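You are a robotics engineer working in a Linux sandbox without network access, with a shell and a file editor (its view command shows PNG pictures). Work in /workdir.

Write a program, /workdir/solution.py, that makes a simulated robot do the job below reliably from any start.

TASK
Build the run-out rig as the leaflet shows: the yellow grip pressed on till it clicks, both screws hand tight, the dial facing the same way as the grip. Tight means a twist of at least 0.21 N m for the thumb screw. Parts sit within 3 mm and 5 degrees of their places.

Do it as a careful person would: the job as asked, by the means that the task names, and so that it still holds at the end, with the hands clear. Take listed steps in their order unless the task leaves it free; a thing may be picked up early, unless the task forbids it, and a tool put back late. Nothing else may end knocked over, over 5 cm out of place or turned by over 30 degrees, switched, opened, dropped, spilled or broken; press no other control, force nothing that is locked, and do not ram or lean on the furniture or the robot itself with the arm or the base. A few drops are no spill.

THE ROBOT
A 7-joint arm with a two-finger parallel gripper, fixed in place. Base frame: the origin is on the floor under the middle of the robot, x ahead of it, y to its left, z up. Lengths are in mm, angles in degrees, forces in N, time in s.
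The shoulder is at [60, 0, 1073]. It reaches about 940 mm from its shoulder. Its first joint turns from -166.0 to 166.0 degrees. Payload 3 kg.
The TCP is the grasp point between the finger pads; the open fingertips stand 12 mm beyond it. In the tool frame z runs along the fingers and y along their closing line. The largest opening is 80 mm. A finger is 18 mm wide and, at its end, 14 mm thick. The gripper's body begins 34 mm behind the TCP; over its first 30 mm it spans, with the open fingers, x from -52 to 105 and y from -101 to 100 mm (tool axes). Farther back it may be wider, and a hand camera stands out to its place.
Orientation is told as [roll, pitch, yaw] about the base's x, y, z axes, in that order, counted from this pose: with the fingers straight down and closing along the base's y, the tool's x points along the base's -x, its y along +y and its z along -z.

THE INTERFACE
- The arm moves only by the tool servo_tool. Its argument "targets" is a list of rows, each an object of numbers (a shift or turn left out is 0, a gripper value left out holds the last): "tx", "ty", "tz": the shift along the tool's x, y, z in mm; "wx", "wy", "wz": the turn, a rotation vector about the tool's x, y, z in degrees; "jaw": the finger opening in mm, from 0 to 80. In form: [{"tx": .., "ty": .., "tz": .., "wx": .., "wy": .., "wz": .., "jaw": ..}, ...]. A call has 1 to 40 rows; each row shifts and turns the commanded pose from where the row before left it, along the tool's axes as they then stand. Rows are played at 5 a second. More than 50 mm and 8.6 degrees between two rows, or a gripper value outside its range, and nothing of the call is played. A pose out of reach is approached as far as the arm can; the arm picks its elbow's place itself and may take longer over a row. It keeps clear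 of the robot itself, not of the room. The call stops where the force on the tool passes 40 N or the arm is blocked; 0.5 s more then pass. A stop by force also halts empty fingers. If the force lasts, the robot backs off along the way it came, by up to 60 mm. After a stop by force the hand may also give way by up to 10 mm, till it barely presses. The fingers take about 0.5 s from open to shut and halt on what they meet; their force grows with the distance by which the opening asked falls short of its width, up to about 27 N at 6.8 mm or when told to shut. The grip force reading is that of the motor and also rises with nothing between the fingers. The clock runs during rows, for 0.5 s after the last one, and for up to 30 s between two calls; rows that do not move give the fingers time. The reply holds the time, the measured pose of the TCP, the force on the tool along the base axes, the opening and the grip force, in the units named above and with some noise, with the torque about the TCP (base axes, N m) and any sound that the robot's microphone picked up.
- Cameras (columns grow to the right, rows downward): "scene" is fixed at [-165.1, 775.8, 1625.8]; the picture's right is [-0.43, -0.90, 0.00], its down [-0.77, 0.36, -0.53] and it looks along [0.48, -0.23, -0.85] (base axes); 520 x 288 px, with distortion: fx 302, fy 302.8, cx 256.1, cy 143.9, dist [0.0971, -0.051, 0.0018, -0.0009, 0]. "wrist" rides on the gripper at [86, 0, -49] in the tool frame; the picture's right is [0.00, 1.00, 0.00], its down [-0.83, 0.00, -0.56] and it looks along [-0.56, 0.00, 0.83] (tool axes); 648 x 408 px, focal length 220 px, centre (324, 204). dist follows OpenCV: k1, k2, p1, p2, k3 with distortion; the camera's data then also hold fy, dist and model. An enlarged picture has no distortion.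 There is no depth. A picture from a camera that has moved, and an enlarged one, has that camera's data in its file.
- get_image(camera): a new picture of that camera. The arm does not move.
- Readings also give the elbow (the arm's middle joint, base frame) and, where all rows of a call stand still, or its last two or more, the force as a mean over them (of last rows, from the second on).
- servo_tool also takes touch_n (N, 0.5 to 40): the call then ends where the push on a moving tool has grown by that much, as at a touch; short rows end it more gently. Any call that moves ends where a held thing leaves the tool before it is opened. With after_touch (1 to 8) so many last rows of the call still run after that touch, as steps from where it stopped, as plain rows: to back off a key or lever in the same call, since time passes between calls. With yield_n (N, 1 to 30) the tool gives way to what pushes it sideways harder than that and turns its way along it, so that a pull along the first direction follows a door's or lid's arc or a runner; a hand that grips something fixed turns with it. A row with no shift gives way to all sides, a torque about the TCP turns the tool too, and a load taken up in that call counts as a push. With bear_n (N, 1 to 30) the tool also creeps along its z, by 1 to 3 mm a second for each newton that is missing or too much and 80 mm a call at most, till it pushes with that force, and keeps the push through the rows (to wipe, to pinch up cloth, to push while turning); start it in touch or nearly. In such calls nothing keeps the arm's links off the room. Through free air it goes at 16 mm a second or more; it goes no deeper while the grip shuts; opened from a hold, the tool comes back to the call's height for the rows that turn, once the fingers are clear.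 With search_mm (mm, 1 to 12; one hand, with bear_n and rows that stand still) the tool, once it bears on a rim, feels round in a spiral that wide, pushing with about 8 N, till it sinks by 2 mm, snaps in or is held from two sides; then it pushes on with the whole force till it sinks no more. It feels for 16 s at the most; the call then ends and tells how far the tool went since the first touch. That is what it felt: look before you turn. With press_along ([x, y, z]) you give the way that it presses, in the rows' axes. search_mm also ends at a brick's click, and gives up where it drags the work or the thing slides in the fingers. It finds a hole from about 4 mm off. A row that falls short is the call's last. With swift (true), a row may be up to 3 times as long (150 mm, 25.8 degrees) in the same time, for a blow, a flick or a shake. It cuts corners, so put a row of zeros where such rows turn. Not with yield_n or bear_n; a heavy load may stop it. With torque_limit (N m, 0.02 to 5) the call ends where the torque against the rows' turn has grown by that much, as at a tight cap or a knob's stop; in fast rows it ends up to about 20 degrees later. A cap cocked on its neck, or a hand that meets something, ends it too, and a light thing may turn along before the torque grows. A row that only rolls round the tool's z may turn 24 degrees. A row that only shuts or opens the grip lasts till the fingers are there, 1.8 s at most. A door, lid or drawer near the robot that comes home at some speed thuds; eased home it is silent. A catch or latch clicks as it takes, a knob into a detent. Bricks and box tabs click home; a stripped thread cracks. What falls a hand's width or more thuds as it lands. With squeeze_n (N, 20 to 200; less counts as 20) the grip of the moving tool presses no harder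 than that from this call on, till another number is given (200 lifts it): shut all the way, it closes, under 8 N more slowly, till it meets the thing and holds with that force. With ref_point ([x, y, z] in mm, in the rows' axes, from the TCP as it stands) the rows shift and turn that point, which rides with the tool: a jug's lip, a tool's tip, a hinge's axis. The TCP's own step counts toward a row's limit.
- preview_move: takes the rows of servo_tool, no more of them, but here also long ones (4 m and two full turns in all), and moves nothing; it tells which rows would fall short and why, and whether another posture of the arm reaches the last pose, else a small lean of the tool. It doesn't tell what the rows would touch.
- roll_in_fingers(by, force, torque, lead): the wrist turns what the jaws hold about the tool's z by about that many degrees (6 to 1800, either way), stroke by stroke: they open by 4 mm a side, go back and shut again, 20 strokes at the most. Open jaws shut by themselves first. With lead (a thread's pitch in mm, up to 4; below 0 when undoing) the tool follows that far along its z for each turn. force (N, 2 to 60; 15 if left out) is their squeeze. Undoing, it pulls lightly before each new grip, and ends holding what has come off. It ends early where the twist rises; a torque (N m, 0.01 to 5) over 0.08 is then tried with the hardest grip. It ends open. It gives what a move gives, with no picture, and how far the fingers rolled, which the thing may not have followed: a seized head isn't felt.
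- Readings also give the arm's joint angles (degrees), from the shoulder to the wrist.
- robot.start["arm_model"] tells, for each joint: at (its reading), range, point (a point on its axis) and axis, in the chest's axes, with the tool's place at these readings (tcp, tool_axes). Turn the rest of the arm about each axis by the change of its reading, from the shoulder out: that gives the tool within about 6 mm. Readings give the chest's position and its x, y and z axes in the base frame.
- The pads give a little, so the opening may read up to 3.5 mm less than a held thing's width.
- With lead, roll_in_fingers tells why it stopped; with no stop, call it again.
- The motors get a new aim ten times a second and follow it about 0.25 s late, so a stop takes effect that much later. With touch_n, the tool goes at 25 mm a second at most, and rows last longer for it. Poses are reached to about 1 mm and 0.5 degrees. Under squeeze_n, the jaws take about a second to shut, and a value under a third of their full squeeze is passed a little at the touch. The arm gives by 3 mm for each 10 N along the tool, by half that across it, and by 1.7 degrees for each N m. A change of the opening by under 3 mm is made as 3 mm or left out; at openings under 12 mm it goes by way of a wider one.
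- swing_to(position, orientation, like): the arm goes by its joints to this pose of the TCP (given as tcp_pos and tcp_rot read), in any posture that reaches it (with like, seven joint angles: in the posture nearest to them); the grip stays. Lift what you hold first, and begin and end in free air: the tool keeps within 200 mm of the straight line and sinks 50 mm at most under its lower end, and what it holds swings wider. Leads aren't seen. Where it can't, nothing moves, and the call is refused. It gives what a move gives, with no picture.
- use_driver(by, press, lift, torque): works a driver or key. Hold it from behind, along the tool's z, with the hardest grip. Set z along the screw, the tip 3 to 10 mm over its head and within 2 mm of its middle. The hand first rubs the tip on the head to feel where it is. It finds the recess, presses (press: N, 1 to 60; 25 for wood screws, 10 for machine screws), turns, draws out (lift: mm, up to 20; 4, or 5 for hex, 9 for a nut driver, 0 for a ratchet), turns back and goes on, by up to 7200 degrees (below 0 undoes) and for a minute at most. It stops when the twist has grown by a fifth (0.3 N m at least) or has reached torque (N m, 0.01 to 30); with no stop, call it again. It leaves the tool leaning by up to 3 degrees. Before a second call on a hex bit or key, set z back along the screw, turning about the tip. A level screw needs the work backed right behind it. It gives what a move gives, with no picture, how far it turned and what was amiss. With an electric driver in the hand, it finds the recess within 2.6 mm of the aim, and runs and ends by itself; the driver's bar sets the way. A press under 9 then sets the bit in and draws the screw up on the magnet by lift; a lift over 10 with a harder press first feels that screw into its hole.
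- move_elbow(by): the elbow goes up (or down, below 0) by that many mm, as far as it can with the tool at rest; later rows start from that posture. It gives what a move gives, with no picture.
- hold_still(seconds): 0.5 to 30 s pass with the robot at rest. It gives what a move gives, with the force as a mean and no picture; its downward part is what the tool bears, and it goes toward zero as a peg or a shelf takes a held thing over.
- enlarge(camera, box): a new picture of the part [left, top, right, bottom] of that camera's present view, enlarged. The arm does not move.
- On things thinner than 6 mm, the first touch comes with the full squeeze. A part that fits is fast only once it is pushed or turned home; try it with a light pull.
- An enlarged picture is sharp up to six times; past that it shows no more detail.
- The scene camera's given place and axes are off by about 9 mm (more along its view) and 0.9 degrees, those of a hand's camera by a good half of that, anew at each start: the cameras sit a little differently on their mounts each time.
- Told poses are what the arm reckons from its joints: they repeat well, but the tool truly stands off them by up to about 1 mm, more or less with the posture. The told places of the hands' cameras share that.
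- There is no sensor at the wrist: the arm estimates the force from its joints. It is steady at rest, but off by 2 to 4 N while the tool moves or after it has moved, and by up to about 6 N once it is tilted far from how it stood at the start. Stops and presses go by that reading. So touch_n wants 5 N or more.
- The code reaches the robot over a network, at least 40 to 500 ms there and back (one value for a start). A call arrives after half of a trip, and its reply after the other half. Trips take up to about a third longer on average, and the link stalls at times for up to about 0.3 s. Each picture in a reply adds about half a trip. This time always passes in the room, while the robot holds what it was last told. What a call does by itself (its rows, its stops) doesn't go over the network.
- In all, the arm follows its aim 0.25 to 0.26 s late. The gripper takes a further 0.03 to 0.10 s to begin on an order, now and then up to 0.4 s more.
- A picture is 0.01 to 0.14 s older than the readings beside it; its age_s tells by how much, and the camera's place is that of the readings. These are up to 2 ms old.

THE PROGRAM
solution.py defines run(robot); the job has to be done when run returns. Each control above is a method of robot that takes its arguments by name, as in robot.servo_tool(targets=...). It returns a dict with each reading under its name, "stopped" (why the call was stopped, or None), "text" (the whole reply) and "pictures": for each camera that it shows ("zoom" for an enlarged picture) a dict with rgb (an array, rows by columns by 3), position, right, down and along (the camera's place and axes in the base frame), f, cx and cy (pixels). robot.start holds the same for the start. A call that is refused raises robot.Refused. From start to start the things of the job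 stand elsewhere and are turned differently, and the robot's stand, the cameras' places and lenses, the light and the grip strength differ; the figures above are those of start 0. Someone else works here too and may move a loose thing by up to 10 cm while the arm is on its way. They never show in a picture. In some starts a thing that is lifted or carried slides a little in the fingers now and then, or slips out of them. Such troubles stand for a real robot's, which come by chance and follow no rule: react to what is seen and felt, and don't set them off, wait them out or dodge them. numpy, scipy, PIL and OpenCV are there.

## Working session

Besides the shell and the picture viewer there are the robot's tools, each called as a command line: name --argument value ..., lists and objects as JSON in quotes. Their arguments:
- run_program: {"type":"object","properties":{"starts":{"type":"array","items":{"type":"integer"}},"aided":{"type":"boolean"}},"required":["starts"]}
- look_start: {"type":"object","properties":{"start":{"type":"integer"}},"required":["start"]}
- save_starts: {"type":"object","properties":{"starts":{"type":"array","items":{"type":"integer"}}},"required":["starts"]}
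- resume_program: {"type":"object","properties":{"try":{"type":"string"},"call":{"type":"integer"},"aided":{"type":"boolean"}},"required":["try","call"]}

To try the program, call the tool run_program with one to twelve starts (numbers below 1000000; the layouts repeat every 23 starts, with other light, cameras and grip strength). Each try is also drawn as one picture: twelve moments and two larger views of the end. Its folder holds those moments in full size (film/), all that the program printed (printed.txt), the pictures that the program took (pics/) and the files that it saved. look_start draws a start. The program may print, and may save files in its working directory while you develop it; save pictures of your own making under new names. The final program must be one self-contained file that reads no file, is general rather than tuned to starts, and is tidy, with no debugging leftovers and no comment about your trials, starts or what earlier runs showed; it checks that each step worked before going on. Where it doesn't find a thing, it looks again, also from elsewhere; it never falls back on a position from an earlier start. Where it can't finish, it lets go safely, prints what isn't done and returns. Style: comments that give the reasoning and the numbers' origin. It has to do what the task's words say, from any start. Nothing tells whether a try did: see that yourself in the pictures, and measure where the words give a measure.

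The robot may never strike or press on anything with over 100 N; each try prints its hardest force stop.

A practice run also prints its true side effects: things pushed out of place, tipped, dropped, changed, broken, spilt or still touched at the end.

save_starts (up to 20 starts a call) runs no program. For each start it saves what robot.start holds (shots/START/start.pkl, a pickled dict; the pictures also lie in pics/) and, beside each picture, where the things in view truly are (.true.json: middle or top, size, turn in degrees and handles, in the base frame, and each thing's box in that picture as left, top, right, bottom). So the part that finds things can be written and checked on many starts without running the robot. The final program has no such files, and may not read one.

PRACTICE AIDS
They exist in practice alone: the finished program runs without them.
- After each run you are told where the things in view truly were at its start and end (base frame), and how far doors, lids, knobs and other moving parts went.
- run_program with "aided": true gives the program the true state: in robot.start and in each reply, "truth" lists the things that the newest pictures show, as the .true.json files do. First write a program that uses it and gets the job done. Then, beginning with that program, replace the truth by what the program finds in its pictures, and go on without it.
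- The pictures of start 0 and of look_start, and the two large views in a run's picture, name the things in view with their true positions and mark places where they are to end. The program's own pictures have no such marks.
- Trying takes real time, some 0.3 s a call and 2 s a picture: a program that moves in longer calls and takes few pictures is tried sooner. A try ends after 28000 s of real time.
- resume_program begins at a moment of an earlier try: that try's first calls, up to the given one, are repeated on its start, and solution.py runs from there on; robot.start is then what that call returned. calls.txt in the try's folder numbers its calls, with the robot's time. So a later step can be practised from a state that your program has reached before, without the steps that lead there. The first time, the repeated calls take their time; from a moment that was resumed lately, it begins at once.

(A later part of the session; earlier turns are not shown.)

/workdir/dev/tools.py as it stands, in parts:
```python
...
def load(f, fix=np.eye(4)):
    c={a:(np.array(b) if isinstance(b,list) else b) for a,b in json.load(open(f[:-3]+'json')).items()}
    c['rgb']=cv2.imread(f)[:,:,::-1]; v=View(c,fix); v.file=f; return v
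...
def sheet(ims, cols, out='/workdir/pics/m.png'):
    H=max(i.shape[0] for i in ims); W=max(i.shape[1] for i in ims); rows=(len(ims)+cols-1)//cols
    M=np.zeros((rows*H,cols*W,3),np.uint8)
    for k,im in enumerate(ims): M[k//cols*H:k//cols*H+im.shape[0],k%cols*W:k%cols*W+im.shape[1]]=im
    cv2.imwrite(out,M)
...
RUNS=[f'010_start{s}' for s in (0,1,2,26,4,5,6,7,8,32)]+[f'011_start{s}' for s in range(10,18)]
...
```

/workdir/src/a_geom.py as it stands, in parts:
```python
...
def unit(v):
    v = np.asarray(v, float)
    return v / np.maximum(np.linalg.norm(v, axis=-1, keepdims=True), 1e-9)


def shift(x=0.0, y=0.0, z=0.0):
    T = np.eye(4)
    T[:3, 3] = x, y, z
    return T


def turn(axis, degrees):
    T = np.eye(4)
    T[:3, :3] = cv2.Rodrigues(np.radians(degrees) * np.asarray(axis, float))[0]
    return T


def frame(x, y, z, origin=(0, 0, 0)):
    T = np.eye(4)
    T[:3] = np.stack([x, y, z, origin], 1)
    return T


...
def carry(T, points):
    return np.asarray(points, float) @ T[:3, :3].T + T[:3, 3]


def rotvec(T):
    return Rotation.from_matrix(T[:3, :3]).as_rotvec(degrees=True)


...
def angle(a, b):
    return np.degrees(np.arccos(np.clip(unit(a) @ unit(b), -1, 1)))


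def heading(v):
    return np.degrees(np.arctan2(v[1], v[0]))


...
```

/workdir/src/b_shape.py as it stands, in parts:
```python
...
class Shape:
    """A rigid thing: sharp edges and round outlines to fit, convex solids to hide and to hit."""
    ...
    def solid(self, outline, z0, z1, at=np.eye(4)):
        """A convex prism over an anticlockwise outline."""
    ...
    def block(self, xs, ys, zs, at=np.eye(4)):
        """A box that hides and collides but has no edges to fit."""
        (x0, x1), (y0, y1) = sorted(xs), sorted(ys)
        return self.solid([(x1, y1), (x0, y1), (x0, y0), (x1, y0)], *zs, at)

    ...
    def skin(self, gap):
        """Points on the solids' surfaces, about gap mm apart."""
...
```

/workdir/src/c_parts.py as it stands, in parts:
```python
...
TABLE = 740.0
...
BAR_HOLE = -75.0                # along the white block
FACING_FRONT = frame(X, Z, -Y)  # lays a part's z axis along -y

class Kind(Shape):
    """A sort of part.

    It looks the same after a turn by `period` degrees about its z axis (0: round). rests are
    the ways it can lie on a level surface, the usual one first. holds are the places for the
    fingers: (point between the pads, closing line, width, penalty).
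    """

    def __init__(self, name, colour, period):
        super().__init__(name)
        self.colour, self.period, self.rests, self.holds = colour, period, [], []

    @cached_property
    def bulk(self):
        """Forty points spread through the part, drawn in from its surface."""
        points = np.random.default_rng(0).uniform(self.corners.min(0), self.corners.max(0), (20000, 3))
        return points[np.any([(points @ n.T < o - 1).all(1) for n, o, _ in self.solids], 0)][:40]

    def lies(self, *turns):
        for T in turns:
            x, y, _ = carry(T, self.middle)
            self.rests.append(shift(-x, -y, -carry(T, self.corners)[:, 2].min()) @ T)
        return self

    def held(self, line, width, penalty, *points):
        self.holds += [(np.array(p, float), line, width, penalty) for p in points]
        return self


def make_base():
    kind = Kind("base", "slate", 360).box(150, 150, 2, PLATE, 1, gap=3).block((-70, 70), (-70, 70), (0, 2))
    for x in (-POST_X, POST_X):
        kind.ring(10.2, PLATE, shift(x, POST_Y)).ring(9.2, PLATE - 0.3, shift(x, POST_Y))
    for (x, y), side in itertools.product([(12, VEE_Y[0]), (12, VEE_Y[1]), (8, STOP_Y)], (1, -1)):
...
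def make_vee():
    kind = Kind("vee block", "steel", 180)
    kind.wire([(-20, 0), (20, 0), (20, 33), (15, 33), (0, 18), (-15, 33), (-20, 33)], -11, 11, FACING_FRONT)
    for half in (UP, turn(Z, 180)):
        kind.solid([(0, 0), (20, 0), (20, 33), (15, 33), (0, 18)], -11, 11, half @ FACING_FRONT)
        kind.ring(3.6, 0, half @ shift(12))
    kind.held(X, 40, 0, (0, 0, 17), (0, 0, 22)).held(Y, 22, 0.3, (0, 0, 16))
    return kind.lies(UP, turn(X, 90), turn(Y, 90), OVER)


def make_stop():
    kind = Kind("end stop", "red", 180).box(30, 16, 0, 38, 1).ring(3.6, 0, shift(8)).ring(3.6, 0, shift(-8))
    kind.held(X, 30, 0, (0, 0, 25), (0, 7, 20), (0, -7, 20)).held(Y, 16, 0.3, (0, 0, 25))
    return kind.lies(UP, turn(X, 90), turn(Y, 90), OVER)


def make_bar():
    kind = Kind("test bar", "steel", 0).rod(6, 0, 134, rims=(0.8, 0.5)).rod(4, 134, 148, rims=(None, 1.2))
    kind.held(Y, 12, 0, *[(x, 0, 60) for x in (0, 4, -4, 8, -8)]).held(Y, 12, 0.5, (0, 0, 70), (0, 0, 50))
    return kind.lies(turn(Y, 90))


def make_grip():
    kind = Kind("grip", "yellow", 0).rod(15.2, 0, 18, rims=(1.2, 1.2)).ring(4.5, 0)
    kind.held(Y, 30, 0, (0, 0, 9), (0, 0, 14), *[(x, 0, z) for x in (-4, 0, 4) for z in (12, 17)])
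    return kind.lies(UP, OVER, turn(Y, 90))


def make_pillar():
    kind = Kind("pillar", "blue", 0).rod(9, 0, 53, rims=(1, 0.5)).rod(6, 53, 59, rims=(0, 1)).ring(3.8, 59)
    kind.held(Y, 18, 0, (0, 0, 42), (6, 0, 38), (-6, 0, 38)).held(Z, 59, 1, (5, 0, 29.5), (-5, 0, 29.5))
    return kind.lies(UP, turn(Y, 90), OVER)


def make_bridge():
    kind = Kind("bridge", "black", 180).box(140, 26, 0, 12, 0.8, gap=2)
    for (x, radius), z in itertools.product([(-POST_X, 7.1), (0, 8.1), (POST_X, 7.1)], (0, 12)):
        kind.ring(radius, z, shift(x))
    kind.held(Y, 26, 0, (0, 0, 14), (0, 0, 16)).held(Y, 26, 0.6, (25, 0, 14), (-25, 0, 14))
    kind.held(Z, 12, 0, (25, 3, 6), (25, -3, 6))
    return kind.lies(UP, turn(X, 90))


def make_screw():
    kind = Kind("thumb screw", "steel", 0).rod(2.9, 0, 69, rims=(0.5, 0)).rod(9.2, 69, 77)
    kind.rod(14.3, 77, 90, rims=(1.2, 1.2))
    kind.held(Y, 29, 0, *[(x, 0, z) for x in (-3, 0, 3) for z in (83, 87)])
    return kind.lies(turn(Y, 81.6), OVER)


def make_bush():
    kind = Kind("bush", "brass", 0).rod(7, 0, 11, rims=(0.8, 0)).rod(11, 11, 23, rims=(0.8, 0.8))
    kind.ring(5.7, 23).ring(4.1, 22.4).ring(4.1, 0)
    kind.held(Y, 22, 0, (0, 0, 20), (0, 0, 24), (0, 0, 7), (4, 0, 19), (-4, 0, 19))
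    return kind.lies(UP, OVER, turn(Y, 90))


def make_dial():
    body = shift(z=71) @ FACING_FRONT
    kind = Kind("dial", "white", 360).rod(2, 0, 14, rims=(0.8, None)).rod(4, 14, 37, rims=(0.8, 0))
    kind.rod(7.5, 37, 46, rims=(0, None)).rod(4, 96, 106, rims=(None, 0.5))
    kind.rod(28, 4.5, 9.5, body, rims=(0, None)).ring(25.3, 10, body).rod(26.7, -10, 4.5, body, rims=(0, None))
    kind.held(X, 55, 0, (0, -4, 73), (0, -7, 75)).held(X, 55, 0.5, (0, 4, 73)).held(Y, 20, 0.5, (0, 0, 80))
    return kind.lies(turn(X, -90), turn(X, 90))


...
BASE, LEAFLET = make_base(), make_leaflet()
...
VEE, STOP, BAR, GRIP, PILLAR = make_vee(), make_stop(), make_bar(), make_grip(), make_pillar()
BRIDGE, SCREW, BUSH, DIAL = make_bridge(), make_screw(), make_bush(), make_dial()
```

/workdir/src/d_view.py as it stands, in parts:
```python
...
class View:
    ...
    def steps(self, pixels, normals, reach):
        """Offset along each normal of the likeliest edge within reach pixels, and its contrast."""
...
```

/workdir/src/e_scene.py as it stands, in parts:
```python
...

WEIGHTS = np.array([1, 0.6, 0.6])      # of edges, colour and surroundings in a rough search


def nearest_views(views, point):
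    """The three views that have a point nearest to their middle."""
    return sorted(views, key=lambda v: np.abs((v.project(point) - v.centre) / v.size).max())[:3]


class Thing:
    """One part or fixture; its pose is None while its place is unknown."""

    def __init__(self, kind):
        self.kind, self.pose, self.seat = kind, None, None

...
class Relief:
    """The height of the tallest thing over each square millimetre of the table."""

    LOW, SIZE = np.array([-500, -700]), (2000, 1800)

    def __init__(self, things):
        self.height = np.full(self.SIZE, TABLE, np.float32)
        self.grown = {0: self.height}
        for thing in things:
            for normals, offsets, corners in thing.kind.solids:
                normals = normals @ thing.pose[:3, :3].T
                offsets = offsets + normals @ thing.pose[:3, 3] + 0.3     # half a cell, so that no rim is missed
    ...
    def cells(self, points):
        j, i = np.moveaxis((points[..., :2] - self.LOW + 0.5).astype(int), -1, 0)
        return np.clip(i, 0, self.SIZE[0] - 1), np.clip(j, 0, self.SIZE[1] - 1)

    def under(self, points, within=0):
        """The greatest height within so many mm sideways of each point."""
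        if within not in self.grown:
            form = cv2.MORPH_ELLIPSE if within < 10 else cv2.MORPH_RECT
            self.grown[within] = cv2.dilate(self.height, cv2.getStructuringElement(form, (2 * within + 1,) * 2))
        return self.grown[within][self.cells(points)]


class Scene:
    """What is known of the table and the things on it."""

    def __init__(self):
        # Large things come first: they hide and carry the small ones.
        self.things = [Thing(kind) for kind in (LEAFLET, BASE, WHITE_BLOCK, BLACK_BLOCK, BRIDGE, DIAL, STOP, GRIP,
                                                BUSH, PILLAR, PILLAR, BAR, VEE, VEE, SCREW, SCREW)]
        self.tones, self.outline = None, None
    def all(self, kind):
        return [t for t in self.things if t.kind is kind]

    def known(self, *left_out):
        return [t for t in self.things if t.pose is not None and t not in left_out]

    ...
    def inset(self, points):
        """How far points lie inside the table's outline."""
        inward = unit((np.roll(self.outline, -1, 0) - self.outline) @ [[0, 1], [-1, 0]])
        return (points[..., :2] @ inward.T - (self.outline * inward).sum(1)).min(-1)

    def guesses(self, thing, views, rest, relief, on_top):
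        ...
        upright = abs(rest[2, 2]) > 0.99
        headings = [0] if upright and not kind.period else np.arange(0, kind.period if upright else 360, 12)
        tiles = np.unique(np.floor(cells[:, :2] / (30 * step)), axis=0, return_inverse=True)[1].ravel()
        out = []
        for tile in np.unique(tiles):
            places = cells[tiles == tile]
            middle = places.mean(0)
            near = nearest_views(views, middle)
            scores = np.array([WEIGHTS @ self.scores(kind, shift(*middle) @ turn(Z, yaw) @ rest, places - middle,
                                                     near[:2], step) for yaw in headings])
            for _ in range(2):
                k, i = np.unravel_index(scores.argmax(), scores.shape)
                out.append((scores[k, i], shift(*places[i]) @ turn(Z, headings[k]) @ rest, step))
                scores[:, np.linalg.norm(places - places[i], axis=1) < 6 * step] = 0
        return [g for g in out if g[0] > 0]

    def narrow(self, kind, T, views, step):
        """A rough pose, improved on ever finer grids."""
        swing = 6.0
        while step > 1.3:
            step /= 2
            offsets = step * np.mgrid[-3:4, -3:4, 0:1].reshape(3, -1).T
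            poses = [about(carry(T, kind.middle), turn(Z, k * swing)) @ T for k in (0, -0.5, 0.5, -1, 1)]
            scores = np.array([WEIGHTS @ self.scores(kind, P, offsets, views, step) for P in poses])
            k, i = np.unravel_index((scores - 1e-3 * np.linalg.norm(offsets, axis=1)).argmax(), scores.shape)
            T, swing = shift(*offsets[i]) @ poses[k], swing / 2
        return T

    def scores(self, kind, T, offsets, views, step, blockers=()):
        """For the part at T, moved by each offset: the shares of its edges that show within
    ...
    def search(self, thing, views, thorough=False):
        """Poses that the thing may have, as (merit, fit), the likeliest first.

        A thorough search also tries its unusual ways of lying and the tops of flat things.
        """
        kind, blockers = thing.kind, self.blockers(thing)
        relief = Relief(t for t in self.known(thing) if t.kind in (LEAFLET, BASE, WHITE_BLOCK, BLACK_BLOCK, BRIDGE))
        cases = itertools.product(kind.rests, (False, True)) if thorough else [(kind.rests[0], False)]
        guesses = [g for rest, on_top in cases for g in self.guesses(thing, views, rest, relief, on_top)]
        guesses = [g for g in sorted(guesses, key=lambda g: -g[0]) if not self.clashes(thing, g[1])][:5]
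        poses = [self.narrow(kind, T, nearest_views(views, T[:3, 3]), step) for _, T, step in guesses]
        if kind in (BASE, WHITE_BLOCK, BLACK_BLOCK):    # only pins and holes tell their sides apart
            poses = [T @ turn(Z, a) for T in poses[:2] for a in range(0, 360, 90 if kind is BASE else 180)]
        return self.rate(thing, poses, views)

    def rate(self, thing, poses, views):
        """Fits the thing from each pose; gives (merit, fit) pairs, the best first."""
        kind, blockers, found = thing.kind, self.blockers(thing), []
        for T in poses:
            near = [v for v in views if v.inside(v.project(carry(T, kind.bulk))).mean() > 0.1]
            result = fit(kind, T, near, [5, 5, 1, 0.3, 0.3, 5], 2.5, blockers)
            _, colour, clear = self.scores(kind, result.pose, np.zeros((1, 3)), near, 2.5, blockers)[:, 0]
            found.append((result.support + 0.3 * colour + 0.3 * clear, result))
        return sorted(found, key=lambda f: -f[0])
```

View /workdir/pics/m.png

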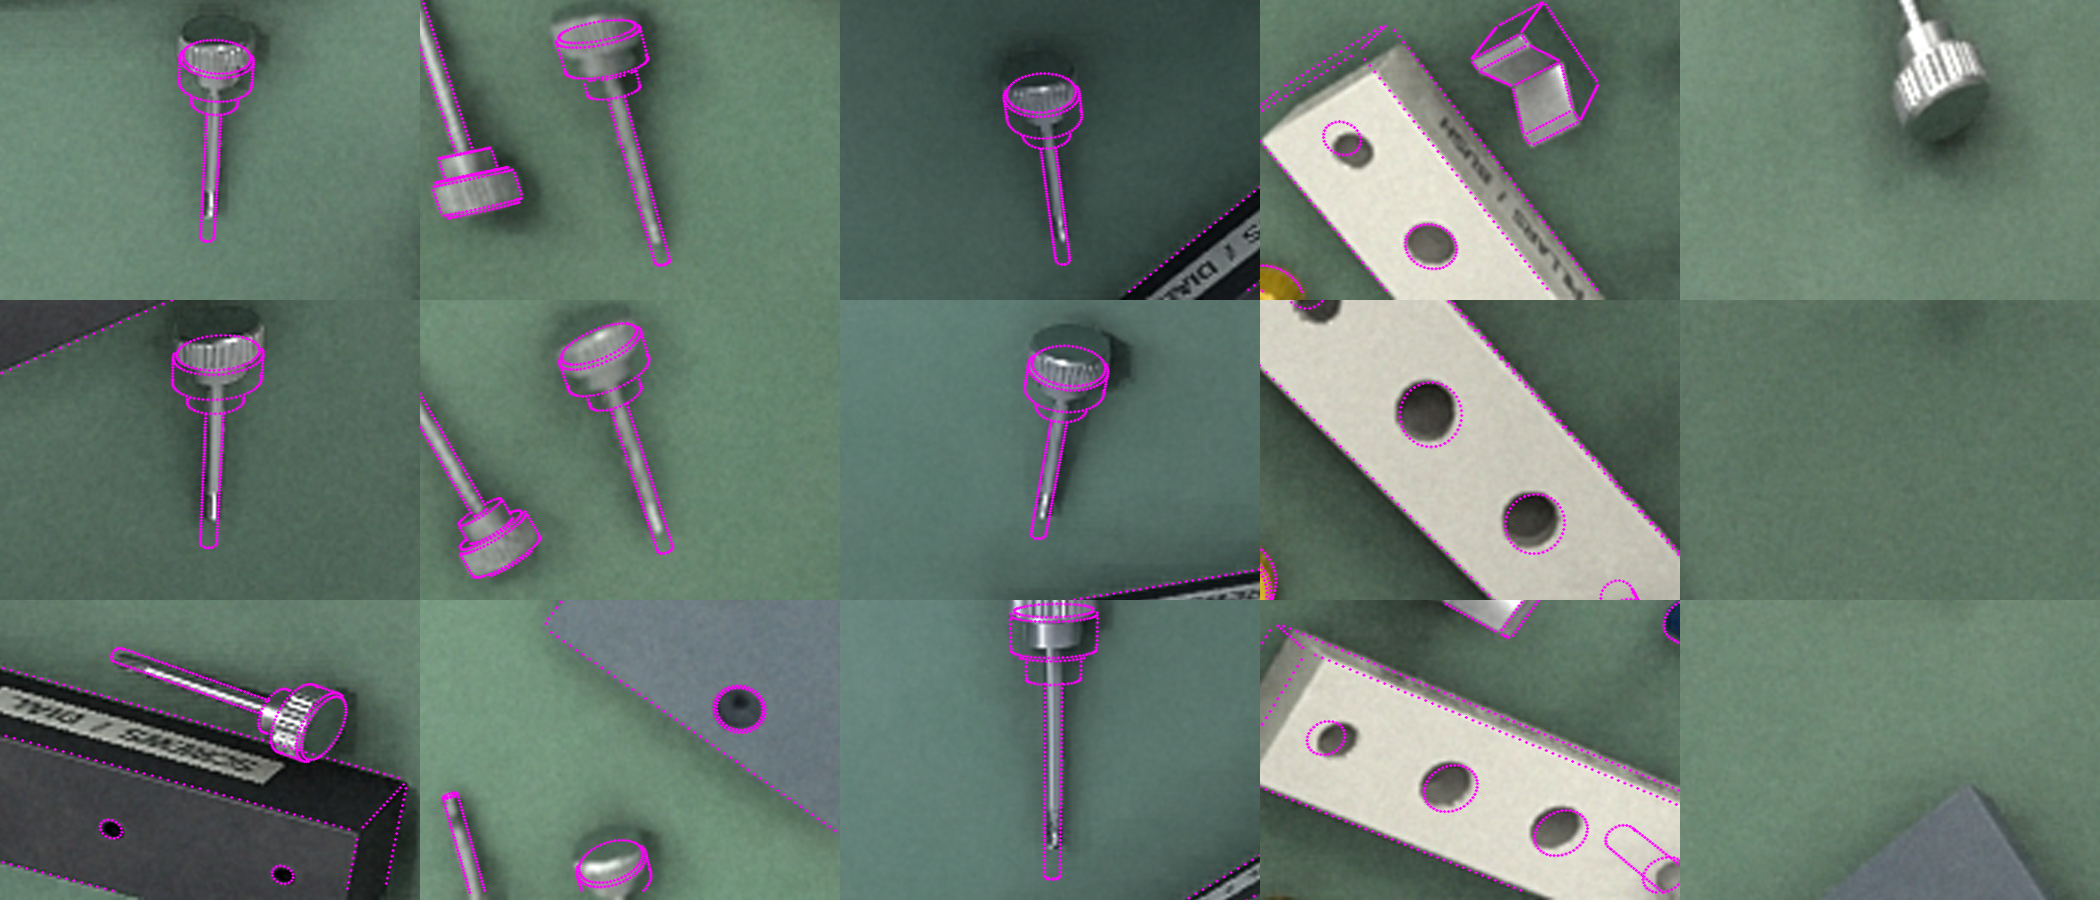

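```bash
cd /workdir && python3 - <<'E'
s=open('/workdir/src/e_scene.py').read()
s=s.replace('''        swing = 6.0
        while step > 1.3:
            step /= 2
            offsets = step * np.mgrid[-3:4, -3:4, 0:1].reshape(3, -1).T''','''        swing = 6.0
        while step > 1.5:
            step = min(step / 2, 6)
            offsets = step * np.mgrid[-8:9, -8:9, 0:1].reshape(3, -1).T''')
s=s.replace("scores = np.array([WEIGHTS @ self.scores(kind, P, offsets, views, step) for P in poses])","scores = np.array([[1, 0.1, 0.3] @ self.scores(kind, P, offsets, views, step) for P in poses])")
s=s.replace("scores = np.array([WEIGHTS @ self.scores(kind, shift(*middle) @ turn(Z, yaw) @ rest, places - middle,\n                                                     near[:2], step) for yaw in headings])",
"scores = np.array([[1, 0.5, 0.6] @ self.scores(kind, shift(*middle) @ turn(Z, yaw) @ rest,\n                                                           places - middle, near[:2], step) for yaw in headings])")
s=s.replace('''WEIGHTS = np.array([1, 0.6, 0.6])      # of edges, colour and surroundings in a rough search


''','')
a=s.index("        poses = [self.narrow("); b=s.index("    def rate(")
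s=s[:a]+'''        if kind in (BASE, WHITE_BLOCK, BLACK_BLOCK):    # only pins and holes tell their sides apart
            guesses = [(score, T @ turn(Z, a), step) for score, T, step in guesses[:2]
                       for a in range(0, 360, 90 if kind is BASE else 180)]
        return self.rate(thing, [self.narrow(kind, T, nearest_views(views, T[:3, 3]), step)
                                 for _, T, step in guesses], views)

'''+s[b:]
s=s.replace("        while step > 1.5:","        while step > 2:")
open('/workdir/src/e_scene.py','w').write(s)
E
cat > src/f_reach.py <<'E'


# ---------------------------------------------------------------- the arm's reach and room

TOOL_DOWN = frame(-X, Y, -Z)
CAMERA = shift(86, 0, -48.5) @ turn((-26.83, -26.81, 87.07), 1.0)     # in the tool frame, as drawn
CAMERA_SIDE = frame(X, Z, -Y)

# The hand in the tool frame, as far as it was seen in pictures of it.
HAND = Shape("hand").block((-22, 22), (-102, 102), (-60, -34)).block((-31, 31), (-102, 102), (-110, -58))
HAND.block((-53, -28), (-18, 18), (-83, -46)).rod(45, -170, -110).block((-30, 30), (-89, 89), (-152, -110))
HAND.solid([(96, -49), (73, -62), (28, -88), (28, -102), (88, -86), (111, -70)], -14, 14, CAMERA_SIDE)
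FINGER = Shape("finger").block((-9, 9), (0, 14.5), (-35, 12)).block((-11, 11), (12, 26), (-35, -20))
HAND_SKIN, FINGER_SKIN = HAND.skin(9), FINGER.skin(3)


def finger_poses(tool, width):
    return [tool @ turn(Z, a) @ shift(y=width / 2) for a in (0, 180)]


def carry_all(poses, points):
    return points @ np.swapaxes(poses[:, :3, :3], 1, 2) + poses[:, None, :3, 3]


def dot(a, b):
    return (a * b).sum(-1, keepdims=True)


class Linkage:
    """The arm's geometry, taken from the robot's own model of it."""

    def __init__(self, start):
        model = start["arm_model"]
        point, axis = np.array(model["point"]), np.array(model["axis"])
        self.shoulder = point[1] + start["chest position"]
        self.limits = np.array(model["range"], float)
        self.upper = (point[3] - point[1]) @ axis[2]
        self.fore = (point[5] - point[3]) @ axis[4]
        self.crank = np.linalg.norm(point[3] - point[1] - self.upper * axis[2])     # the elbow's offset
        self.tool = (model["tcp"] - point[5]) @ axis[6]
        self.side = np.linalg.norm(model["tcp"] - point[5] - self.tool * axis[6])   # the wrist's offset

    def forward(self, q):
        """Tool poses for rows of joint angles, and the middles of balls that cover the arm."""
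        frames = [np.eye(3)]
        for k, axis in enumerate("zyzyzyz"):
            frames.append(frames[-1] @ Rotation.from_euler(axis, q[:, k:k + 1], degrees=True).as_matrix())
        upper, fore, hand = frames[3], frames[4], frames[6]
        elbow = self.shoulder + upper @ (self.crank, 0, self.upper)
        wrist = elbow + fore @ (-self.crank, 0, self.fore)
        poses = np.tile(np.eye(4), (len(q), 1, 1))
        poses[:, :3, :3], poses[:, :3, 3] = frames[7], wrist + hand @ (-self.side, 0, self.tool)
        balls = [wrist + hand @ p for p in [(0, 0, 0), (0, 65, 0), (0, -65, 0), (-self.side, 0, 0)]]
        balls += [wrist + s * (elbow - wrist) + side * hand[..., 1] for s in (0.3, 0.6, 1) for side in (-40, 40)]
        return poses, np.stack(balls, 1)

    def inverse(self, poses):
        """The easiest elbow-up posture for each tool pose, and its strain (inf: out of reach).

        With the last joint's angle given, the others follow in closed form; it is tried in steps.
        """
        q7 = np.arange(self.limits[6, 0] + 8, self.limits[6, 1] - 7, 6.0)[:, None]
        x, y, z, tcp = np.moveaxis(poses[:, None, :3], -1, 0)
        c, s = np.cos(np.radians(q7)), np.sin(np.radians(q7))
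        axis6 = x * s + y * c
        span = tcp - self.tool * z + self.side * (x * c - y * s) - self.shoulder
        far, way = np.linalg.norm(span, axis=-1, keepdims=True), unit(span)
        a, b = np.hypot(self.upper, self.crank), np.hypot(self.fore, self.crank)
        bend = np.arccos(np.clip((far ** 2 - a * a - b * b) / (2 * a * b), -1, 1))
        q4 = bend + np.arctan2(self.crank, self.upper) + np.arctan2(self.crank, self.fore)
        dip = np.arcsin(a * np.sin(bend) / far) + np.arctan2(self.crank, self.fore)
        across = axis6 - dot(axis6, way) * way
        sway = -dot(axis6, way) / np.tan(dip) / (np.linalg.norm(across, axis=-1, keepdims=True) + 1e-9)
        lower = unit(np.cross(way, across))
        sag = sway * unit(across) - np.sign(lower[..., 2:]) * np.sqrt(np.clip(1 - sway ** 2, 0, 1)) * lower
        axis5, axis4 = way * np.cos(dip) + sag * np.sin(dip), np.cross(way, sag)
        axis3 = axis5 * np.cos(q4) - np.cross(axis4, axis5) * np.sin(q4)
        lean = np.where(dot(axis3, np.cross(axis4, Z)) < 0, -1, 1)
        ahead = unit(lean * axis3 * (1, 1, 0))

        def turned(first, second, axis):
            return np.arctan2(dot(np.cross(first, second), axis), dot(first, second))

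        q = np.degrees(np.concatenate([np.arctan2(ahead[..., 1:2], ahead[..., :1]),
                                       lean * np.arccos(np.clip(axis3[..., 2:], -1, 1)),
                                       turned(np.cross(Z, ahead), axis4, axis3), q4, turned(axis4, axis6, axis5),
                                       turned(axis5, z, axis6), np.radians(q7) + 0 * q4], -1))
        room = np.minimum(q - self.limits[:, 0], self.limits[:, 1] - q)
        bend = np.degrees(bend[..., 0])
        # Strain grows with a swung-out elbow, a twisted or straight wrist, a joint near its end
        # and an arm near its full stretch.
        strain = (3 * axis4[..., 2] ** 2 + (q[..., 2] / 120) ** 2 + (q[..., 4] / 130) ** 2
                  + np.clip(1 - q[..., 5] / 20, 0, 1) + np.square(np.clip(1 - room / 25, 0, 1)).sum(-1)
                  + 2 * np.clip(1 - bend / 40, 0, 1) ** 2)
        strain[(np.abs(sway[..., 0]) > 1) | (room.min(-1) < 6) | (bend < 11) | (np.abs(axis4[..., 2]) > 0.7)] = np.inf
        best = np.arange(len(poses)), strain.argmin(1)
        return q[best], strain[best]

    def hand_room(self, relief, poses, within):
        """How high the hand's body stays over all that is within so many mm of it sideways."""
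        points = carry_all(poses, HAND_SKIN)
        return (points[..., 2] - relief.under(points, within)).min(1)

    def finger_room(self, relief, poses, widths, within):
        points = np.concatenate([carry_all(poses, FINGER_SKIN * (1, side, 1))
                                 + side * np.reshape(widths, (-1, 1, 1)) / 2 * poses[:, None, :3, 1]
                                 for side in (1, -1)], 1)
        return (points[..., 2] - relief.under(points, within)).min(1)

    def arm_room(self, relief, q):
        balls = self.forward(q)[1]
        return (balls[..., 2] - np.maximum(relief.under(balls, 45) + 65, relief.under(balls, 70) + 40)).min(1)

    def cost(self, relief, poses, widths, held=None):
        """What it costs to come straight down to each pose with the fingers just clear of widths.

        Gives the costs (inf: impossible) and the widest finger gap that keeps good room.
        held is a second relief for the fingers alone.
        """
        costs, gaps = np.full(len(poses), np.inf), np.zeros(len(poses))
        todo = np.flatnonzero(poses[:, 2, 2] < -0.3)
        corners = np.vstack([HAND.corners - 4 * Z, FINGER.corners])
        todo = todo[carry_all(poses[todo], corners)[..., 2].min(1) > TABLE - 5]
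        todo = todo[self.finger_room(relief, poses[todo], widths[todo] + 5, 1) > 1]
        todo = todo[self.hand_room(relief, poses[todo], 5) > 4]
        poses, widths = poses[todo], widths[todo]
        q, strain = self.inverse(poses)
        strain += self.inverse(shift(z=70) @ poses)[1]
        strain[self.arm_room(relief, q) < 10] = np.inf
        tight = 1.5 * (self.hand_room(relief, poses, 12) < 10) + 1.0 * (self.arm_room(relief, q) < 40)
        gap, pinch = np.full(len(todo), 2.5), np.full(len(todo), 3.0)
        for side, within, price in ((3.5, 2, 1.5), (5, 3, 0.5), (9, 4, 0)):
            clear = self.finger_room(relief, poses, widths + 2 * side, within) > 1
            gap[clear], pinch[clear] = side, price
        # Upright fingers that close on a level line grip and press most truly.
        posture = 2.5 * (1 + poses[:, 2, 2]) + 6 * np.abs(poses[:, 2, 1])
        costs[todo], gaps[todo] = 0.5 * strain + tight + pinch + posture, gap
        return costs, gaps
E
cat > /tmp/a.py <<'E'
exec(open('/workdir/dev/tools.py').read())
import time
p=pickle.load(open('shots/0/start.pkl','rb')); L=Linkage(p); print(L.shoulder,L.upper,L.fore,L.crank,L.tool,L.side,len(HAND_SKIN),len(FINGER_SKIN))
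P,b=L.forward(np.array([p['joint angles']])); print(P[0],p['tcp_pos'])
rng=np.random.default_rng(0)
poses=np.array([shift(*rng.uniform([200,-400,760],[900,400,1000]))@turn(unit(np.r_[rng.normal(size=2),0]),rng.uniform(0,60))@turn(Z,rng.uniform(0,360))@TOOL_DOWN for _ in range(3000)])
t=time.time(); q,s=L.inverse(poses); print(time.time()-t,np.isfinite(s).mean())
ok=np.isfinite(s); print(np.abs(L.forward(q[ok])[0]-poses[ok]).max()); print(q[ok][:6],s[ok][:6])
for r in (200,300,500,700,780,800): print(r,*L.inverse((shift(60+r,0,760)@TOOL_DOWN)[None]))
E
python3 /tmp/a.py; export OMP_NUM_THREADS=1; python3 /tmp/det.py 0 12 > /tmp/o1 & python3 /tmp/det.py 13 14 > /tmp/o2; wait; cat /tmp/o1 /tmp/o2
```

```text
[  60.1    0.  1073.1] 315.97599 383.94917000000004 82.50773222903754 207.0106 88.05687724595633 2276 675
[[ -1.     0.    -0.    -0.21]
 [  0.     1.    -0.   467.89]
 [  0.    -0.    -1.   996.76]
 [  0.     0.     0.     1.  ]] [-0.8, 468.1, 997.2]
0.16985034942626953 0.8026666666666666
1.9008689378097188e-07
[[ -28.34   38.29    7.54  117.15  131.96   32.75   -9.  ]
 [  15.83   33.66    0.15   88.67  -47.85   83.71   21.  ]
 [ -17.1    43.74    1.48   67.94  -21.24   84.55  -21.  ]
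 [  16.86   22.59    1.55  115.06  -63.92   46.91 -123.  ]
 [  -9.18   -4.98    1.45  138.15   11.38   79.7  -129.  ]
 [ -10.74   41.13    2.42   89.42  -13.95   85.33  -33.  ]] [1.05 0.14 0.03 0.24 0.01 0.01]
200 [[ 38.32  16.5  -14.83 166.73 122.97   4.97 -99.  ]] [2.18]
300 [[ 60.76  24.16 -40.37 160.06  86.11  15.41 -63.  ]] [1.19]
500 [[  3.11  28.53  -2.46 134.91   4.12  16.63  -3.  ]] [0.17]
700 [[ 3.78 51.78 -4.43 87.62  5.32 40.8  -3.  ]] [0.01]
780 [[ 3.99 69.72 -7.33 53.43  8.17 57.27 -3.  ]] [0.27]
800 [[  17.86   96.68  -86.16   26.76  -90.    -82.76 -201.  ]] [inf]
010_start0 33 leafl:1.34/0.90/1.24 e-1 2s | test :1.17/0.79/0.79 e2 0s
011_start12 36 leafl:1.37/0.91/1.17 e-1 2s | pilla:1.19/0.62/0.28 e1 0s
011_start13 36 leafl:1.43/0.93/1.18 e-1 2s | bridg:1.45/0.91/1.10 e1 1s | vee b:1.37/0.85/1.07 e1 3s | thumb:1.13/0.69/0.95 e2 6s
011_start14 33 leafl:1.36/0.88/1.20 e-1 2s | white:1.47/0.94/1.08 e1 2s | test :1.11/0.72/0.63 e2 0s
```

```bash
cd /workdir && python3 - <<'E'
s=open('src/f_reach.py').read()
s=s.replace('''        # Strain grows with a swung-out elbow, a twisted or straight wrist, a joint near its end
        # and an arm near its full stretch.
        strain = (3 * axis4[..., 2] ** 2 + (q[..., 2] / 120) ** 2 + (q[..., 4] / 130) ** 2
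                  + np.clip(1 - q[..., 5] / 20, 0, 1) + np.square(np.clip(1 - room / 25, 0, 1)).sum(-1)
                  + 2 * np.clip(1 - bend / 40, 0, 1) ** 2)''','''        # Strain grows with a swung-out elbow, a twisted wrist, a joint near its end and an arm
        # near its full stretch.
        strain = (5 * axis4[..., 2] ** 2 + (q[..., 2] / 120) ** 2 + (q[..., 4] / 130) ** 2
                  + 2 * np.square(np.clip(1 - room / 25, 0, 1)).sum(-1) + 3 * np.clip(1 - bend / 40, 0, 1) ** 2)''')
s=s.replace("HAND.skin(9), FINGER.skin(3)","HAND.skin(12), FINGER.skin(4)")
s=s.replace("CAMERA_SIDE = frame(X, Z, -Y)\n","").replace("CAMERA_SIDE","FACING_FRONT")
s=s.replace('''def carry_all(poses, points):
    return points @ np.swapaxes(poses[:, :3, :3], 1, 2) + poses[:, None, :3, 3]
''','''def carry_all(poses, points):
    """The points as each pose carries them."""
    rows = poses[:, :3].reshape(-1, 4).astype(np.float32) @ np.c_[points, np.ones(len(points))].T.astype(np.float32)
    return rows.reshape(len(poses), 3, len(points)).transpose(0, 2, 1)
''')
a=s.index("    def hand_room(")
s=s[:a]+'''    def arm_room(self, relief, q):
        balls = self.forward(q)[1]
        return (balls[..., 2] - np.maximum(relief.under(balls, 45) + 65, relief.under(balls, 70) + 40)).min(1)

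    def cost(self, relief, poses, widths):
        """What it costs to come straight down to each pose with the fingers open round widths.

        Gives the costs (inf: impossible) and the widest gap beside each finger that keeps room.
        """
        costs, gaps = np.full(len(poses), np.inf), np.zeros(len(poses))
        todo = np.flatnonzero((poses[:, 2, 2] < -0.3) & (np.abs(poses[:, 2, 1]) < 0.3))
        todo = todo[carry_all(poses[todo], np.vstack([HAND.corners, FINGER.corners]))[..., 2].min(1) > TABLE]
        todo = todo[finger_room(relief, poses[todo], widths[todo] + 5, 1) > 0.8]
        todo = todo[relief.room(poses[todo], HAND_SKIN, 6) > 4]
        poses, widths = poses[todo], widths[todo]
        q, strain = self.inverse(poses)
        arm_room = self.arm_room(relief, q) if len(q) else strain
        strain = np.where(arm_room < 10, np.inf, strain + self.inverse(shift(z=70) @ poses)[1])
        tight = 1.0 * (relief.room(poses, HAND_SKIN, 14) < 9) + 1.0 * (arm_room < 40)
        gap, pinch = np.full(len(todo), 2.5), np.full(len(todo), 2.5)
        for side, within, price in ((3.5, 2, 1.2), (5, 3, 0.4), (9, 4, 0)):
            clear = finger_room(relief, poses, widths + 2 * side, within) > 0.8
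            gap[clear], pinch[clear] = side, price
        # Upright fingers that close on a level line grip and press most truly.
        posture = 2.5 * (1 + poses[:, 2, 2]) + 8 * np.abs(poses[:, 2, 1])
        costs[todo], gaps[todo] = 0.5 * strain + tight + pinch + posture, gap
        return costs, gaps
'''
s=s.replace('''def dot(a, b):''','''def finger_room(relief, poses, widths, within):
    rooms = []
    for side in (1, -1):
        finger = poses.copy()
        finger[:, :3, 3] += side * np.reshape(widths, (-1, 1)) / 2 * poses[:, :3, 1]
        rooms.append(relief.room(finger, FINGER_SKIN * (1, side, 1), within))
    return np.minimum(*rooms)


def dot(a, b):''')
a=s.index("def carry_all("); b=s.index("def finger_room(")
ca=s[a:b]; s=s[:a]+s[b:]
open('src/f_reach.py','w').write(s)
s=open('src/a_geom.py').read(); s=s.replace("def rotvec(T):",ca+"def rotvec(T):"); open('src/a_geom.py','w').write(s)
s=open('src/e_scene.py').read()
s=s.replace('''        return self.grown[within][self.cells(points)]
''','''        return self.grown[within][self.cells(points)]

    def room(self, poses, skin, within):
        """For each pose, how high a body stays over all that is within so many mm of it sideways."""
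        rooms = [np.zeros(0)]
        for k in range(0, len(poses), 200):
            points = carry_all(poses[k:k + 200], skin)
            rooms.append((points[..., 2] - self.under(points, within)).min(1))
        return np.concatenate(rooms)
''')
s=s.replace('''    def __init__(self, kind):
        self.kind, self.pose, self.seat = kind, None, None''','''    def __init__(self, kind, pose=None):
        self.kind, self.pose, self.seat = kind, pose, None''')
s=s.replace('''        j, i = np.moveaxis((points[..., :2] - self.LOW + 0.5).astype(int), -1, 0)
''','''        j, i = ((points[..., k] + (0.5 - self.LOW[k])).astype(np.int32) for k in (0, 1))
''').replace("LOW, SIZE = np.array([-500, -700]), (2000, 1800)","LOW, SIZE = (-500, -700), (2000, 1800)")
open('src/e_scene.py','w').write(s)
s=open('src/c_parts.py').read()
import re
s=s.replace("kind.held(X, 40, 0, (0, 0, 17), (0, 0, 22)).held(Y, 22, 0.3, (0, 0, 16))","kind.held(X, 40, 0, (0, 0, 19)).held(Y, 22, 0.3, (0, 0, 14))")
s=s.replace("kind.held(X, 30, 0, (0, 0, 25), (0, 7, 20), (0, -7, 20)).held(Y, 16, 0.3, (0, 0, 25))","kind.held(X, 30, 0, (0, 0, 24)).held(Y, 16, 0.3, (0, 0, 24))")
s=s.replace("kind.held(Y, 12, 0, *[(x, 0, 60) for x in (0, 4, -4, 8, -8)]).held(Y, 12, 0.5, (0, 0, 70), (0, 0, 50))","kind.held(Y, 12, 0, (0, 0, 64)).held(Y, 12, 0.3, (0, 0, 72), (0, 0, 54))")
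s=s.replace("kind.held(Y, 30, 0, (0, 0, 9), (0, 0, 14), *[(x, 0, z) for x in (-4, 0, 4) for z in (12, 17)])","kind.held(Y, 30, 0, (0, 0, 9)).held(Y, 30, 0.2, (0, 0, 13))")
s=s.replace("kind.held(Y, 18, 0, (0, 0, 42), (6, 0, 38), (-6, 0, 38)).held(Z, 59, 1, (5, 0, 29.5), (-5, 0, 29.5))","kind.held(Y, 18, 0, (0, 0, 40)).held(Y, 18, 0.5, (0, 0, 15)).held(Z, 59, 1, (0, 0, 29.5))")
s=s.replace("""    kind.held(Y, 26, 0, (0, 0, 14), (0, 0, 16)).held(Y, 26, 0.6, (25, 0, 14), (-25, 0, 14))
    kind.held(Z, 12, 0, (25, 3, 6), (25, -3, 6))""","""    kind.held(Y, 26, 0, (0, 0, 8)).held(Y, 26, 0.8, (22, 0, 8), (-22, 0, 8)).held(Z, 12, 0.5, (20, 0, 6))""")
s=s.replace("kind.held(Y, 29, 0, *[(x, 0, z) for x in (-3, 0, 3) for z in (83, 87)])","kind.held(Y, 29, 0, (0, 0, 83.5))")
s=s.replace("kind.held(Y, 22, 0, (0, 0, 20), (0, 0, 24), (0, 0, 7), (4, 0, 19), (-4, 0, 19))","kind.held(Y, 22, 0, (0, 0, 18)).held(Y, 14, 1, (0, 0, 3))")
s=s.replace("kind.held(X, 55, 0, (0, -4, 73), (0, -7, 75)).held(X, 55, 0.5, (0, 4, 73)).held(Y, 20, 0.5, (0, 0, 80))","kind.held(X, 56, 0, (0, -4, 71)).held(Y, 20, 0.5, (0, 0, 80))")
s=s.replace("(point between the pads, closing line, width, penalty)","(middle of the touch, closing line, width, penalty)")
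s=s.replace('''    def lies(self, *turns):''','''    @cached_property
    def grasps(self):
        """Tool poses in the part's frame, with their widths and penalties."""
        out = []
        for point, line, width, penalty in self.holds:
            ahead = -X if line is Z else -Z
            # Of a round part's two mirrored grasps one is the other, spun by half a turn.
            sides = (1,) if not self.period and line is not Z else (1, -1)
            for tilt, side in itertools.product(range(0, 360, 9), sides):
                z = carry(turn(line, tilt), ahead)
                tool = frame(np.cross(side * line, z), side * line, z, point)
                # Nearer the fingertips the hold is weaker, but they clear what the part rests on.
                for dx, dz in ((0, 0), (0, 4), (0, 7), (4, 4), (-4, 4)):
                    out.append((tool @ shift(-dx, 0, -dz), width, penalty + 0.008 * dz ** 2 + 0.05 * abs(dx)))
        return tuple(np.array(a) for a in zip(*out))

    def twins(self, T, step=15):
        """The poses in which the part looks as it does at T."""
        return np.array([T @ turn(Z, a) for a in range(0, 360, self.period or step)])

    def lies(self, *turns):''')
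open('src/c_parts.py','w').write(s)
E
cat > src/g_plan.py <<'E'


# ---------------------------------------------------------------- choosing grasps

class Transfer:
    """One carry: the part's pose at both ends, the tool's pose in the part, the finger openings."""

    def __init__(self, start, goal, grasp, width, gaps, final, cost):
        self.start, self.goal, self.grasp, self.width = start, goal, grasp, width
        self.openings = [min(80.0, width + 2 * gap) for gap in gaps]
        self.final, self.cost = final, cost


class Planner:
    """Finds the next carry of a part, by way of a free spot on the table if one grasp can't do."""

    REGRASP = 3.0       # what setting a part down and taking it anew costs, on the scale of Linkage.cost

    def __init__(self, linkage, scene):
        self.linkage, self.scene = linkage, scene

    def options(self, thing, poses, run_up=None):
        """For each grasp: the least cost over these equivalent poses, that pose, and the finger gap."""
        grasps, widths, _ = thing.kind.grasps
        relief = Relief([*self.scene.known(thing), Thing(thing.kind, poses[0])])
        tools = (poses[:, None] @ grasps).reshape(-1, 4, 4)
        costs, gaps = self.linkage.cost(relief, tools, np.tile(widths, len(poses)))
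        if run_up is not None:
            ok = np.isfinite(costs)
            costs[ok] = np.maximum(costs[ok], self.linkage.cost(relief, shift(*run_up) @ tools[ok],
                                                                np.tile(widths, len(poses))[ok])[0])
        best = costs.reshape(len(poses), -1).argmin(0)
        pick = best * len(grasps) + np.arange(len(grasps))
        return costs[pick], poses[best], gaps[pick]

    def free_spot(self, thing):
        """A place on the table that is easy to reach and far from everything else."""
        relief = Relief(self.scene.known(thing))
        free = cv2.distanceTransform((relief.height < TABLE + 1).astype(np.uint8), cv2.DIST_L2, 5)
        low, high = self.scene.outline.min(0), self.scene.outline.max(0)
        spots = np.mgrid[low[0]:high[0]:10, low[1]:high[1]:10, TABLE:TABLE + 1].reshape(3, -1).T
        room = np.minimum(np.minimum(free[relief.cells(spots)], self.scene.inset(spots) + 10), 140)
        far = np.linalg.norm((spots - self.linkage.shoulder)[:, :2], axis=1)
        away = np.linalg.norm(spots - self.scene.all(BASE)[0].middle, axis=1)
        return spots[(room - 0.3 * np.clip(np.abs(far - 570) - 70, 0, None) - 0.06 * away).argmax()]

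    def stages(self, thing):
        """The ways to lay the part on a free spot, each as its equivalent poses."""
        kind, spot = thing.kind, self.free_spot(thing)
        outward = heading(spot - self.linkage.shoulder)
        for rest in kind.rests:
            upright = abs(rest[2, 2]) > 0.99
            for yaw in [0] if upright and not kind.period else range(0, kind.period if upright else 360, 90):
                yield kind.twins(shift(*spot) @ turn(Z, outward + yaw) @ rest, 45 if upright else 180)

    def transfer(self, thing, goals, run_up=None):
        """The first carry of the cheapest way to one of the goals (None: to any free spot)."""
        grasps, widths, penalties = thing.kind.grasps

        def link(a, b):
            return (a[0] + b[0] + penalties).min()

        start = self.options(thing, thing.kind.twins(thing.pose))
        if goals is None:
            ends = [self.options(thing, poses) for poses in self.stages(thing)]
            togo, goal = [0.0] * len(ends), None
        else:
            goal = self.options(thing, goals, run_up)
            ends, togo = [goal], [0.0]
            if link(start, goal) > start[0].min() + goal[0].min() + self.REGRASP + 1:
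                stages = [self.options(thing, poses) for poses in self.stages(thing)]
                once = [self.REGRASP + link(stage, goal) for stage in stages]
                twice = [self.REGRASP + min(link(a, b) + c for b, c in zip(stages, once)) for a in stages]
                ends, togo = ends + stages, togo + list(np.minimum(once, twice))
        totals = [link(start, end) + rest for end, rest in zip(ends, togo)]
        if not np.isfinite(min(totals)):
            return None
        end = ends[np.argmin(totals)]
        k = (start[0] + end[0] + penalties).argmin()
        return Transfer(start[1][k], end[1][k], grasps[k], widths[k], (start[2][k], end[2][k]), end is goal,
                        min(totals))
E
cat > /tmp/plan.py <<'E'
exec(open('/workdir/dev/tools.py').read())
import time
L=Linkage(pickle.load(open('shots/0/start.pkl','rb')))
STEPS=[(VEE,shift(0,31,20)),(VEE,shift(0,-41,20)),(STOP,shift(0,61,20)),(BAR,shift(0,53,46.4)@FACING_FRONT),(GRIP,shift(0,-81,46.4)@FACING_FRONT),(PILLAR,shift(55,-5,14)),(PILLAR,shift(-55,-5,14)),(BRIDGE,shift(0,-5,67)),(SCREW,shift(55,-5,14)),(SCREW,shift(-55,-5,14)),(BUSH,shift(0,-5,68)),(DIAL,shift(0,-5,54))]
def tilt(T): return round(angle(T[:3,2],-Z))
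for run in [RUNS[int(a)] for a in sys.argv[1:]]:
    d=pickle.load(open(f'/tmp/scene_{run}.pkl','rb')); sc=Scene(); sc.tones,sc.outline,fix=d[-3:]
    for t,(n,p) in zip(sc.things,d): t.pose=p
    P=Planner(L,sc); B=sc.all(BASE)[0].pose; out=[]; t0=time.time()
    for kind,seat in STEPS:
        th=[t for t in sc.all(kind) if t.seat is None][0]; o=kind.name[:4]
        goals=kind.twins(B@seat) if kind is not DIAL else SCREW.twins(B@seat,30)
        for k in range(3):
            tr=P.transfer(th,goals,-20*B[:3,1] if kind is GRIP else None)
            if tr is None: o+=' NONE'; break
            o+=f' {tilt(tr.start@tr.grasp)}>{tilt(tr.goal@tr.grasp)}({tr.cost:.1f})'; th.pose=tr.goal
            if tr.final: break
        th.pose=B@seat; th.seat=seat
        if ' 0>0(0' not in o: out.append(o)
    print(run[9:],round(time.time()-t0),'|'.join(out),flush=True)
E
export OMP_NUM_THREADS=1; python3 /tmp/plan.py 0 1 2 4 5 6 7 8 10 > /tmp/o1 & python3 /tmp/plan.py 9 16 3 11 12 13 14 15 17 > /tmp/o2; wait; cat /tmp/o1 /tmp/o2
```

```text
0 8 vee  27>27(1.3)|test 72>18(7.2)|grip NONE|brid 0>0(1.2)|thum NONE|thum 19>63(3.3)|dial 45>45(3.4)
1 10 vee  9>9(1.1)|vee  18>18(0.4)|test 63>27(2.0)|grip NONE|thum 9>8(5.5) 46>36(1.5)|thum NONE|dial 0>0(6.6) 36>54(2.8)
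2 11 vee  0>0(3.7)|test 63>27(2.0)|grip NONE|brid 9>9(0.6)|thum NONE|thum 0>1(6.1) 46>36(1.5)|dial 18>72(3.6)
4 7 end  9>9(0.3)|test 63>27(3.9)|grip NONE|thum 10>72(3.5)|thum 28>54(1.4)|dial 18>72(2.3)
5 6 end  18>18(0.5)|test 63>27(4.2)|grip 27>63(3.1)|thum 10>72(2.5)|thum 10>72(2.7)|dial 18>72(2.2)
6 6 test 72>18(3.7)|grip 18>72(2.8)|thum NONE|thum 19>63(2.8)|dial 27>63(2.3)
7 8 test 63>27(2.7)|grip 27>63(4.3)|pill 18>18(0.3)|pill 9>9(0.1)|thum 18>63(1.7)|thum NONE|dial 0>0(6.8) 27>63(1.8)
8 9 end  1>0(0.0)|test 64>27(2.4)|grip NONE|pill 9>9(0.1)|brid 9>9(1.4)|thum 10>72(2.0)|thum 17>17(5.4) 37>45(1.5)|dial 36>54(2.2)
10 7 test 72>18(3.9)|grip NONE|pill 27>27(0.6)|pill 18>18(0.4)|thum 9>72(2.2)|thum 37>45(1.5)|dial NONE
32 10 test 63>27(2.3)|grip NONE|pill 18>72(5.4)|thum 10>72(2.6)|thum 10>72(3.7)|bush 0>0(1.2)|dial 0>0(5.3) 45>45(2.2)
16 6 test 63>27(2.5)|grip 45>45(2.1)|pill 1>0(0.0)|pill 27>27(0.7)|thum 28>54(1.6)|thum 9>72(2.4)|dial 18>72(3.0)
26 7 vee  18>18(0.8)|end  0>0(2.4)|test 63>27(2.1)|grip 45>45(4.5)|pill 9>9(0.2)|brid 9>9(0.8)|thum NONE|thum 10>72(3.4)|dial 18>72(3.2)
11 7 end  9>9(0.1)|test 63>27(2.2)|grip 45>45(2.2)|pill 1>0(0.0)|thum NONE|thum 37>45(1.4)|dial 18>72(3.1)
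12 9 vee  1>0(0.0)|vee  NONE|test 63>27(4.3)|grip NONE|brid 0>0(1.5)|thum 10>72(3.3)|thum 8>8(4.6) 37>45(1.5)|dial 27>63(1.9)
13 10 test 63>27(2.7)|grip 27>63(5.1)|pill 9>9(0.1)|thum 37>45(1.4)|thum 28>54(2.4)|dial 18>18(6.3) 27>63(1.9)
14 9 test 63>27(2.3)|grip NONE|thum 17>17(5.3) 46>36(1.5)|thum 27>54(1.6)|dial NONE
15 9 vee  9>9(1.1)|end  18>18(0.3)|test 72>18(2.2)|grip NONE|pill 18>18(0.3)|brid 9>9(1.6)|thum 8>8(4.9) 37>45(1.5)|thum 10>72(2.2)|dial 0>0(5.3) 27>63(1.9)
17 6 vee  9>9(0.6)|end  9>9(0.5)|test 63>27(2.7)|grip 45>45(3.2)|thum 19>63(2.7)|thum 19>63(2.7)|dial 18>72(3.3)
```

```bash
cd /workdir && cat > /tmp/a.py <<'E'
exec(open('/workdir/dev/tools.py').read())
L=Linkage(pickle.load(open('shots/0/start.pkl','rb')))
ims=[]
for run in RUNS:
    d=pickle.load(open(f'/tmp/scene_{run}.pkl','rb')); sc=Scene(); sc.tones,sc.outline,fix=d[-3:]
    for t,(n,p) in zip(sc.things,d): t.pose=p
    P=Planner(L,sc); R=Relief(sc.known())
    for th in sc.things[4:]:
        c=P.options(th,th.kind.twins(th.pose))[0]
        if c.min()>2.4:
            i,j=R.cells(carry(th.pose,th.kind.core)); im=cv2.applyColorMap(np.clip((R.height[i-90:i+90,j-90:j+90][::-1]-740)*5,0,255).astype(np.uint8),cv2.COLORMAP_TURBO)
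            im=cv2.resize(im,None,fx=1.6,fy=1.6); u=unit((L.shoulder-th.middle)[:2])*[1,-1]
            cv2.arrowedLine(im,(260,260),tuple((260+22*u).astype(int).tolist()),(255,255,255),1)
            cv2.putText(im,f'{run[9:]} {th.kind.name} {c.min():.1f} r{np.linalg.norm((th.middle-L.shoulder)[:2]):.0f}',(2,14),0,.5,(255,255,255),1); ims.append(im)
sheet(ims,6)
E
python3 /tmp/a.py
```

```text
(no output)
```

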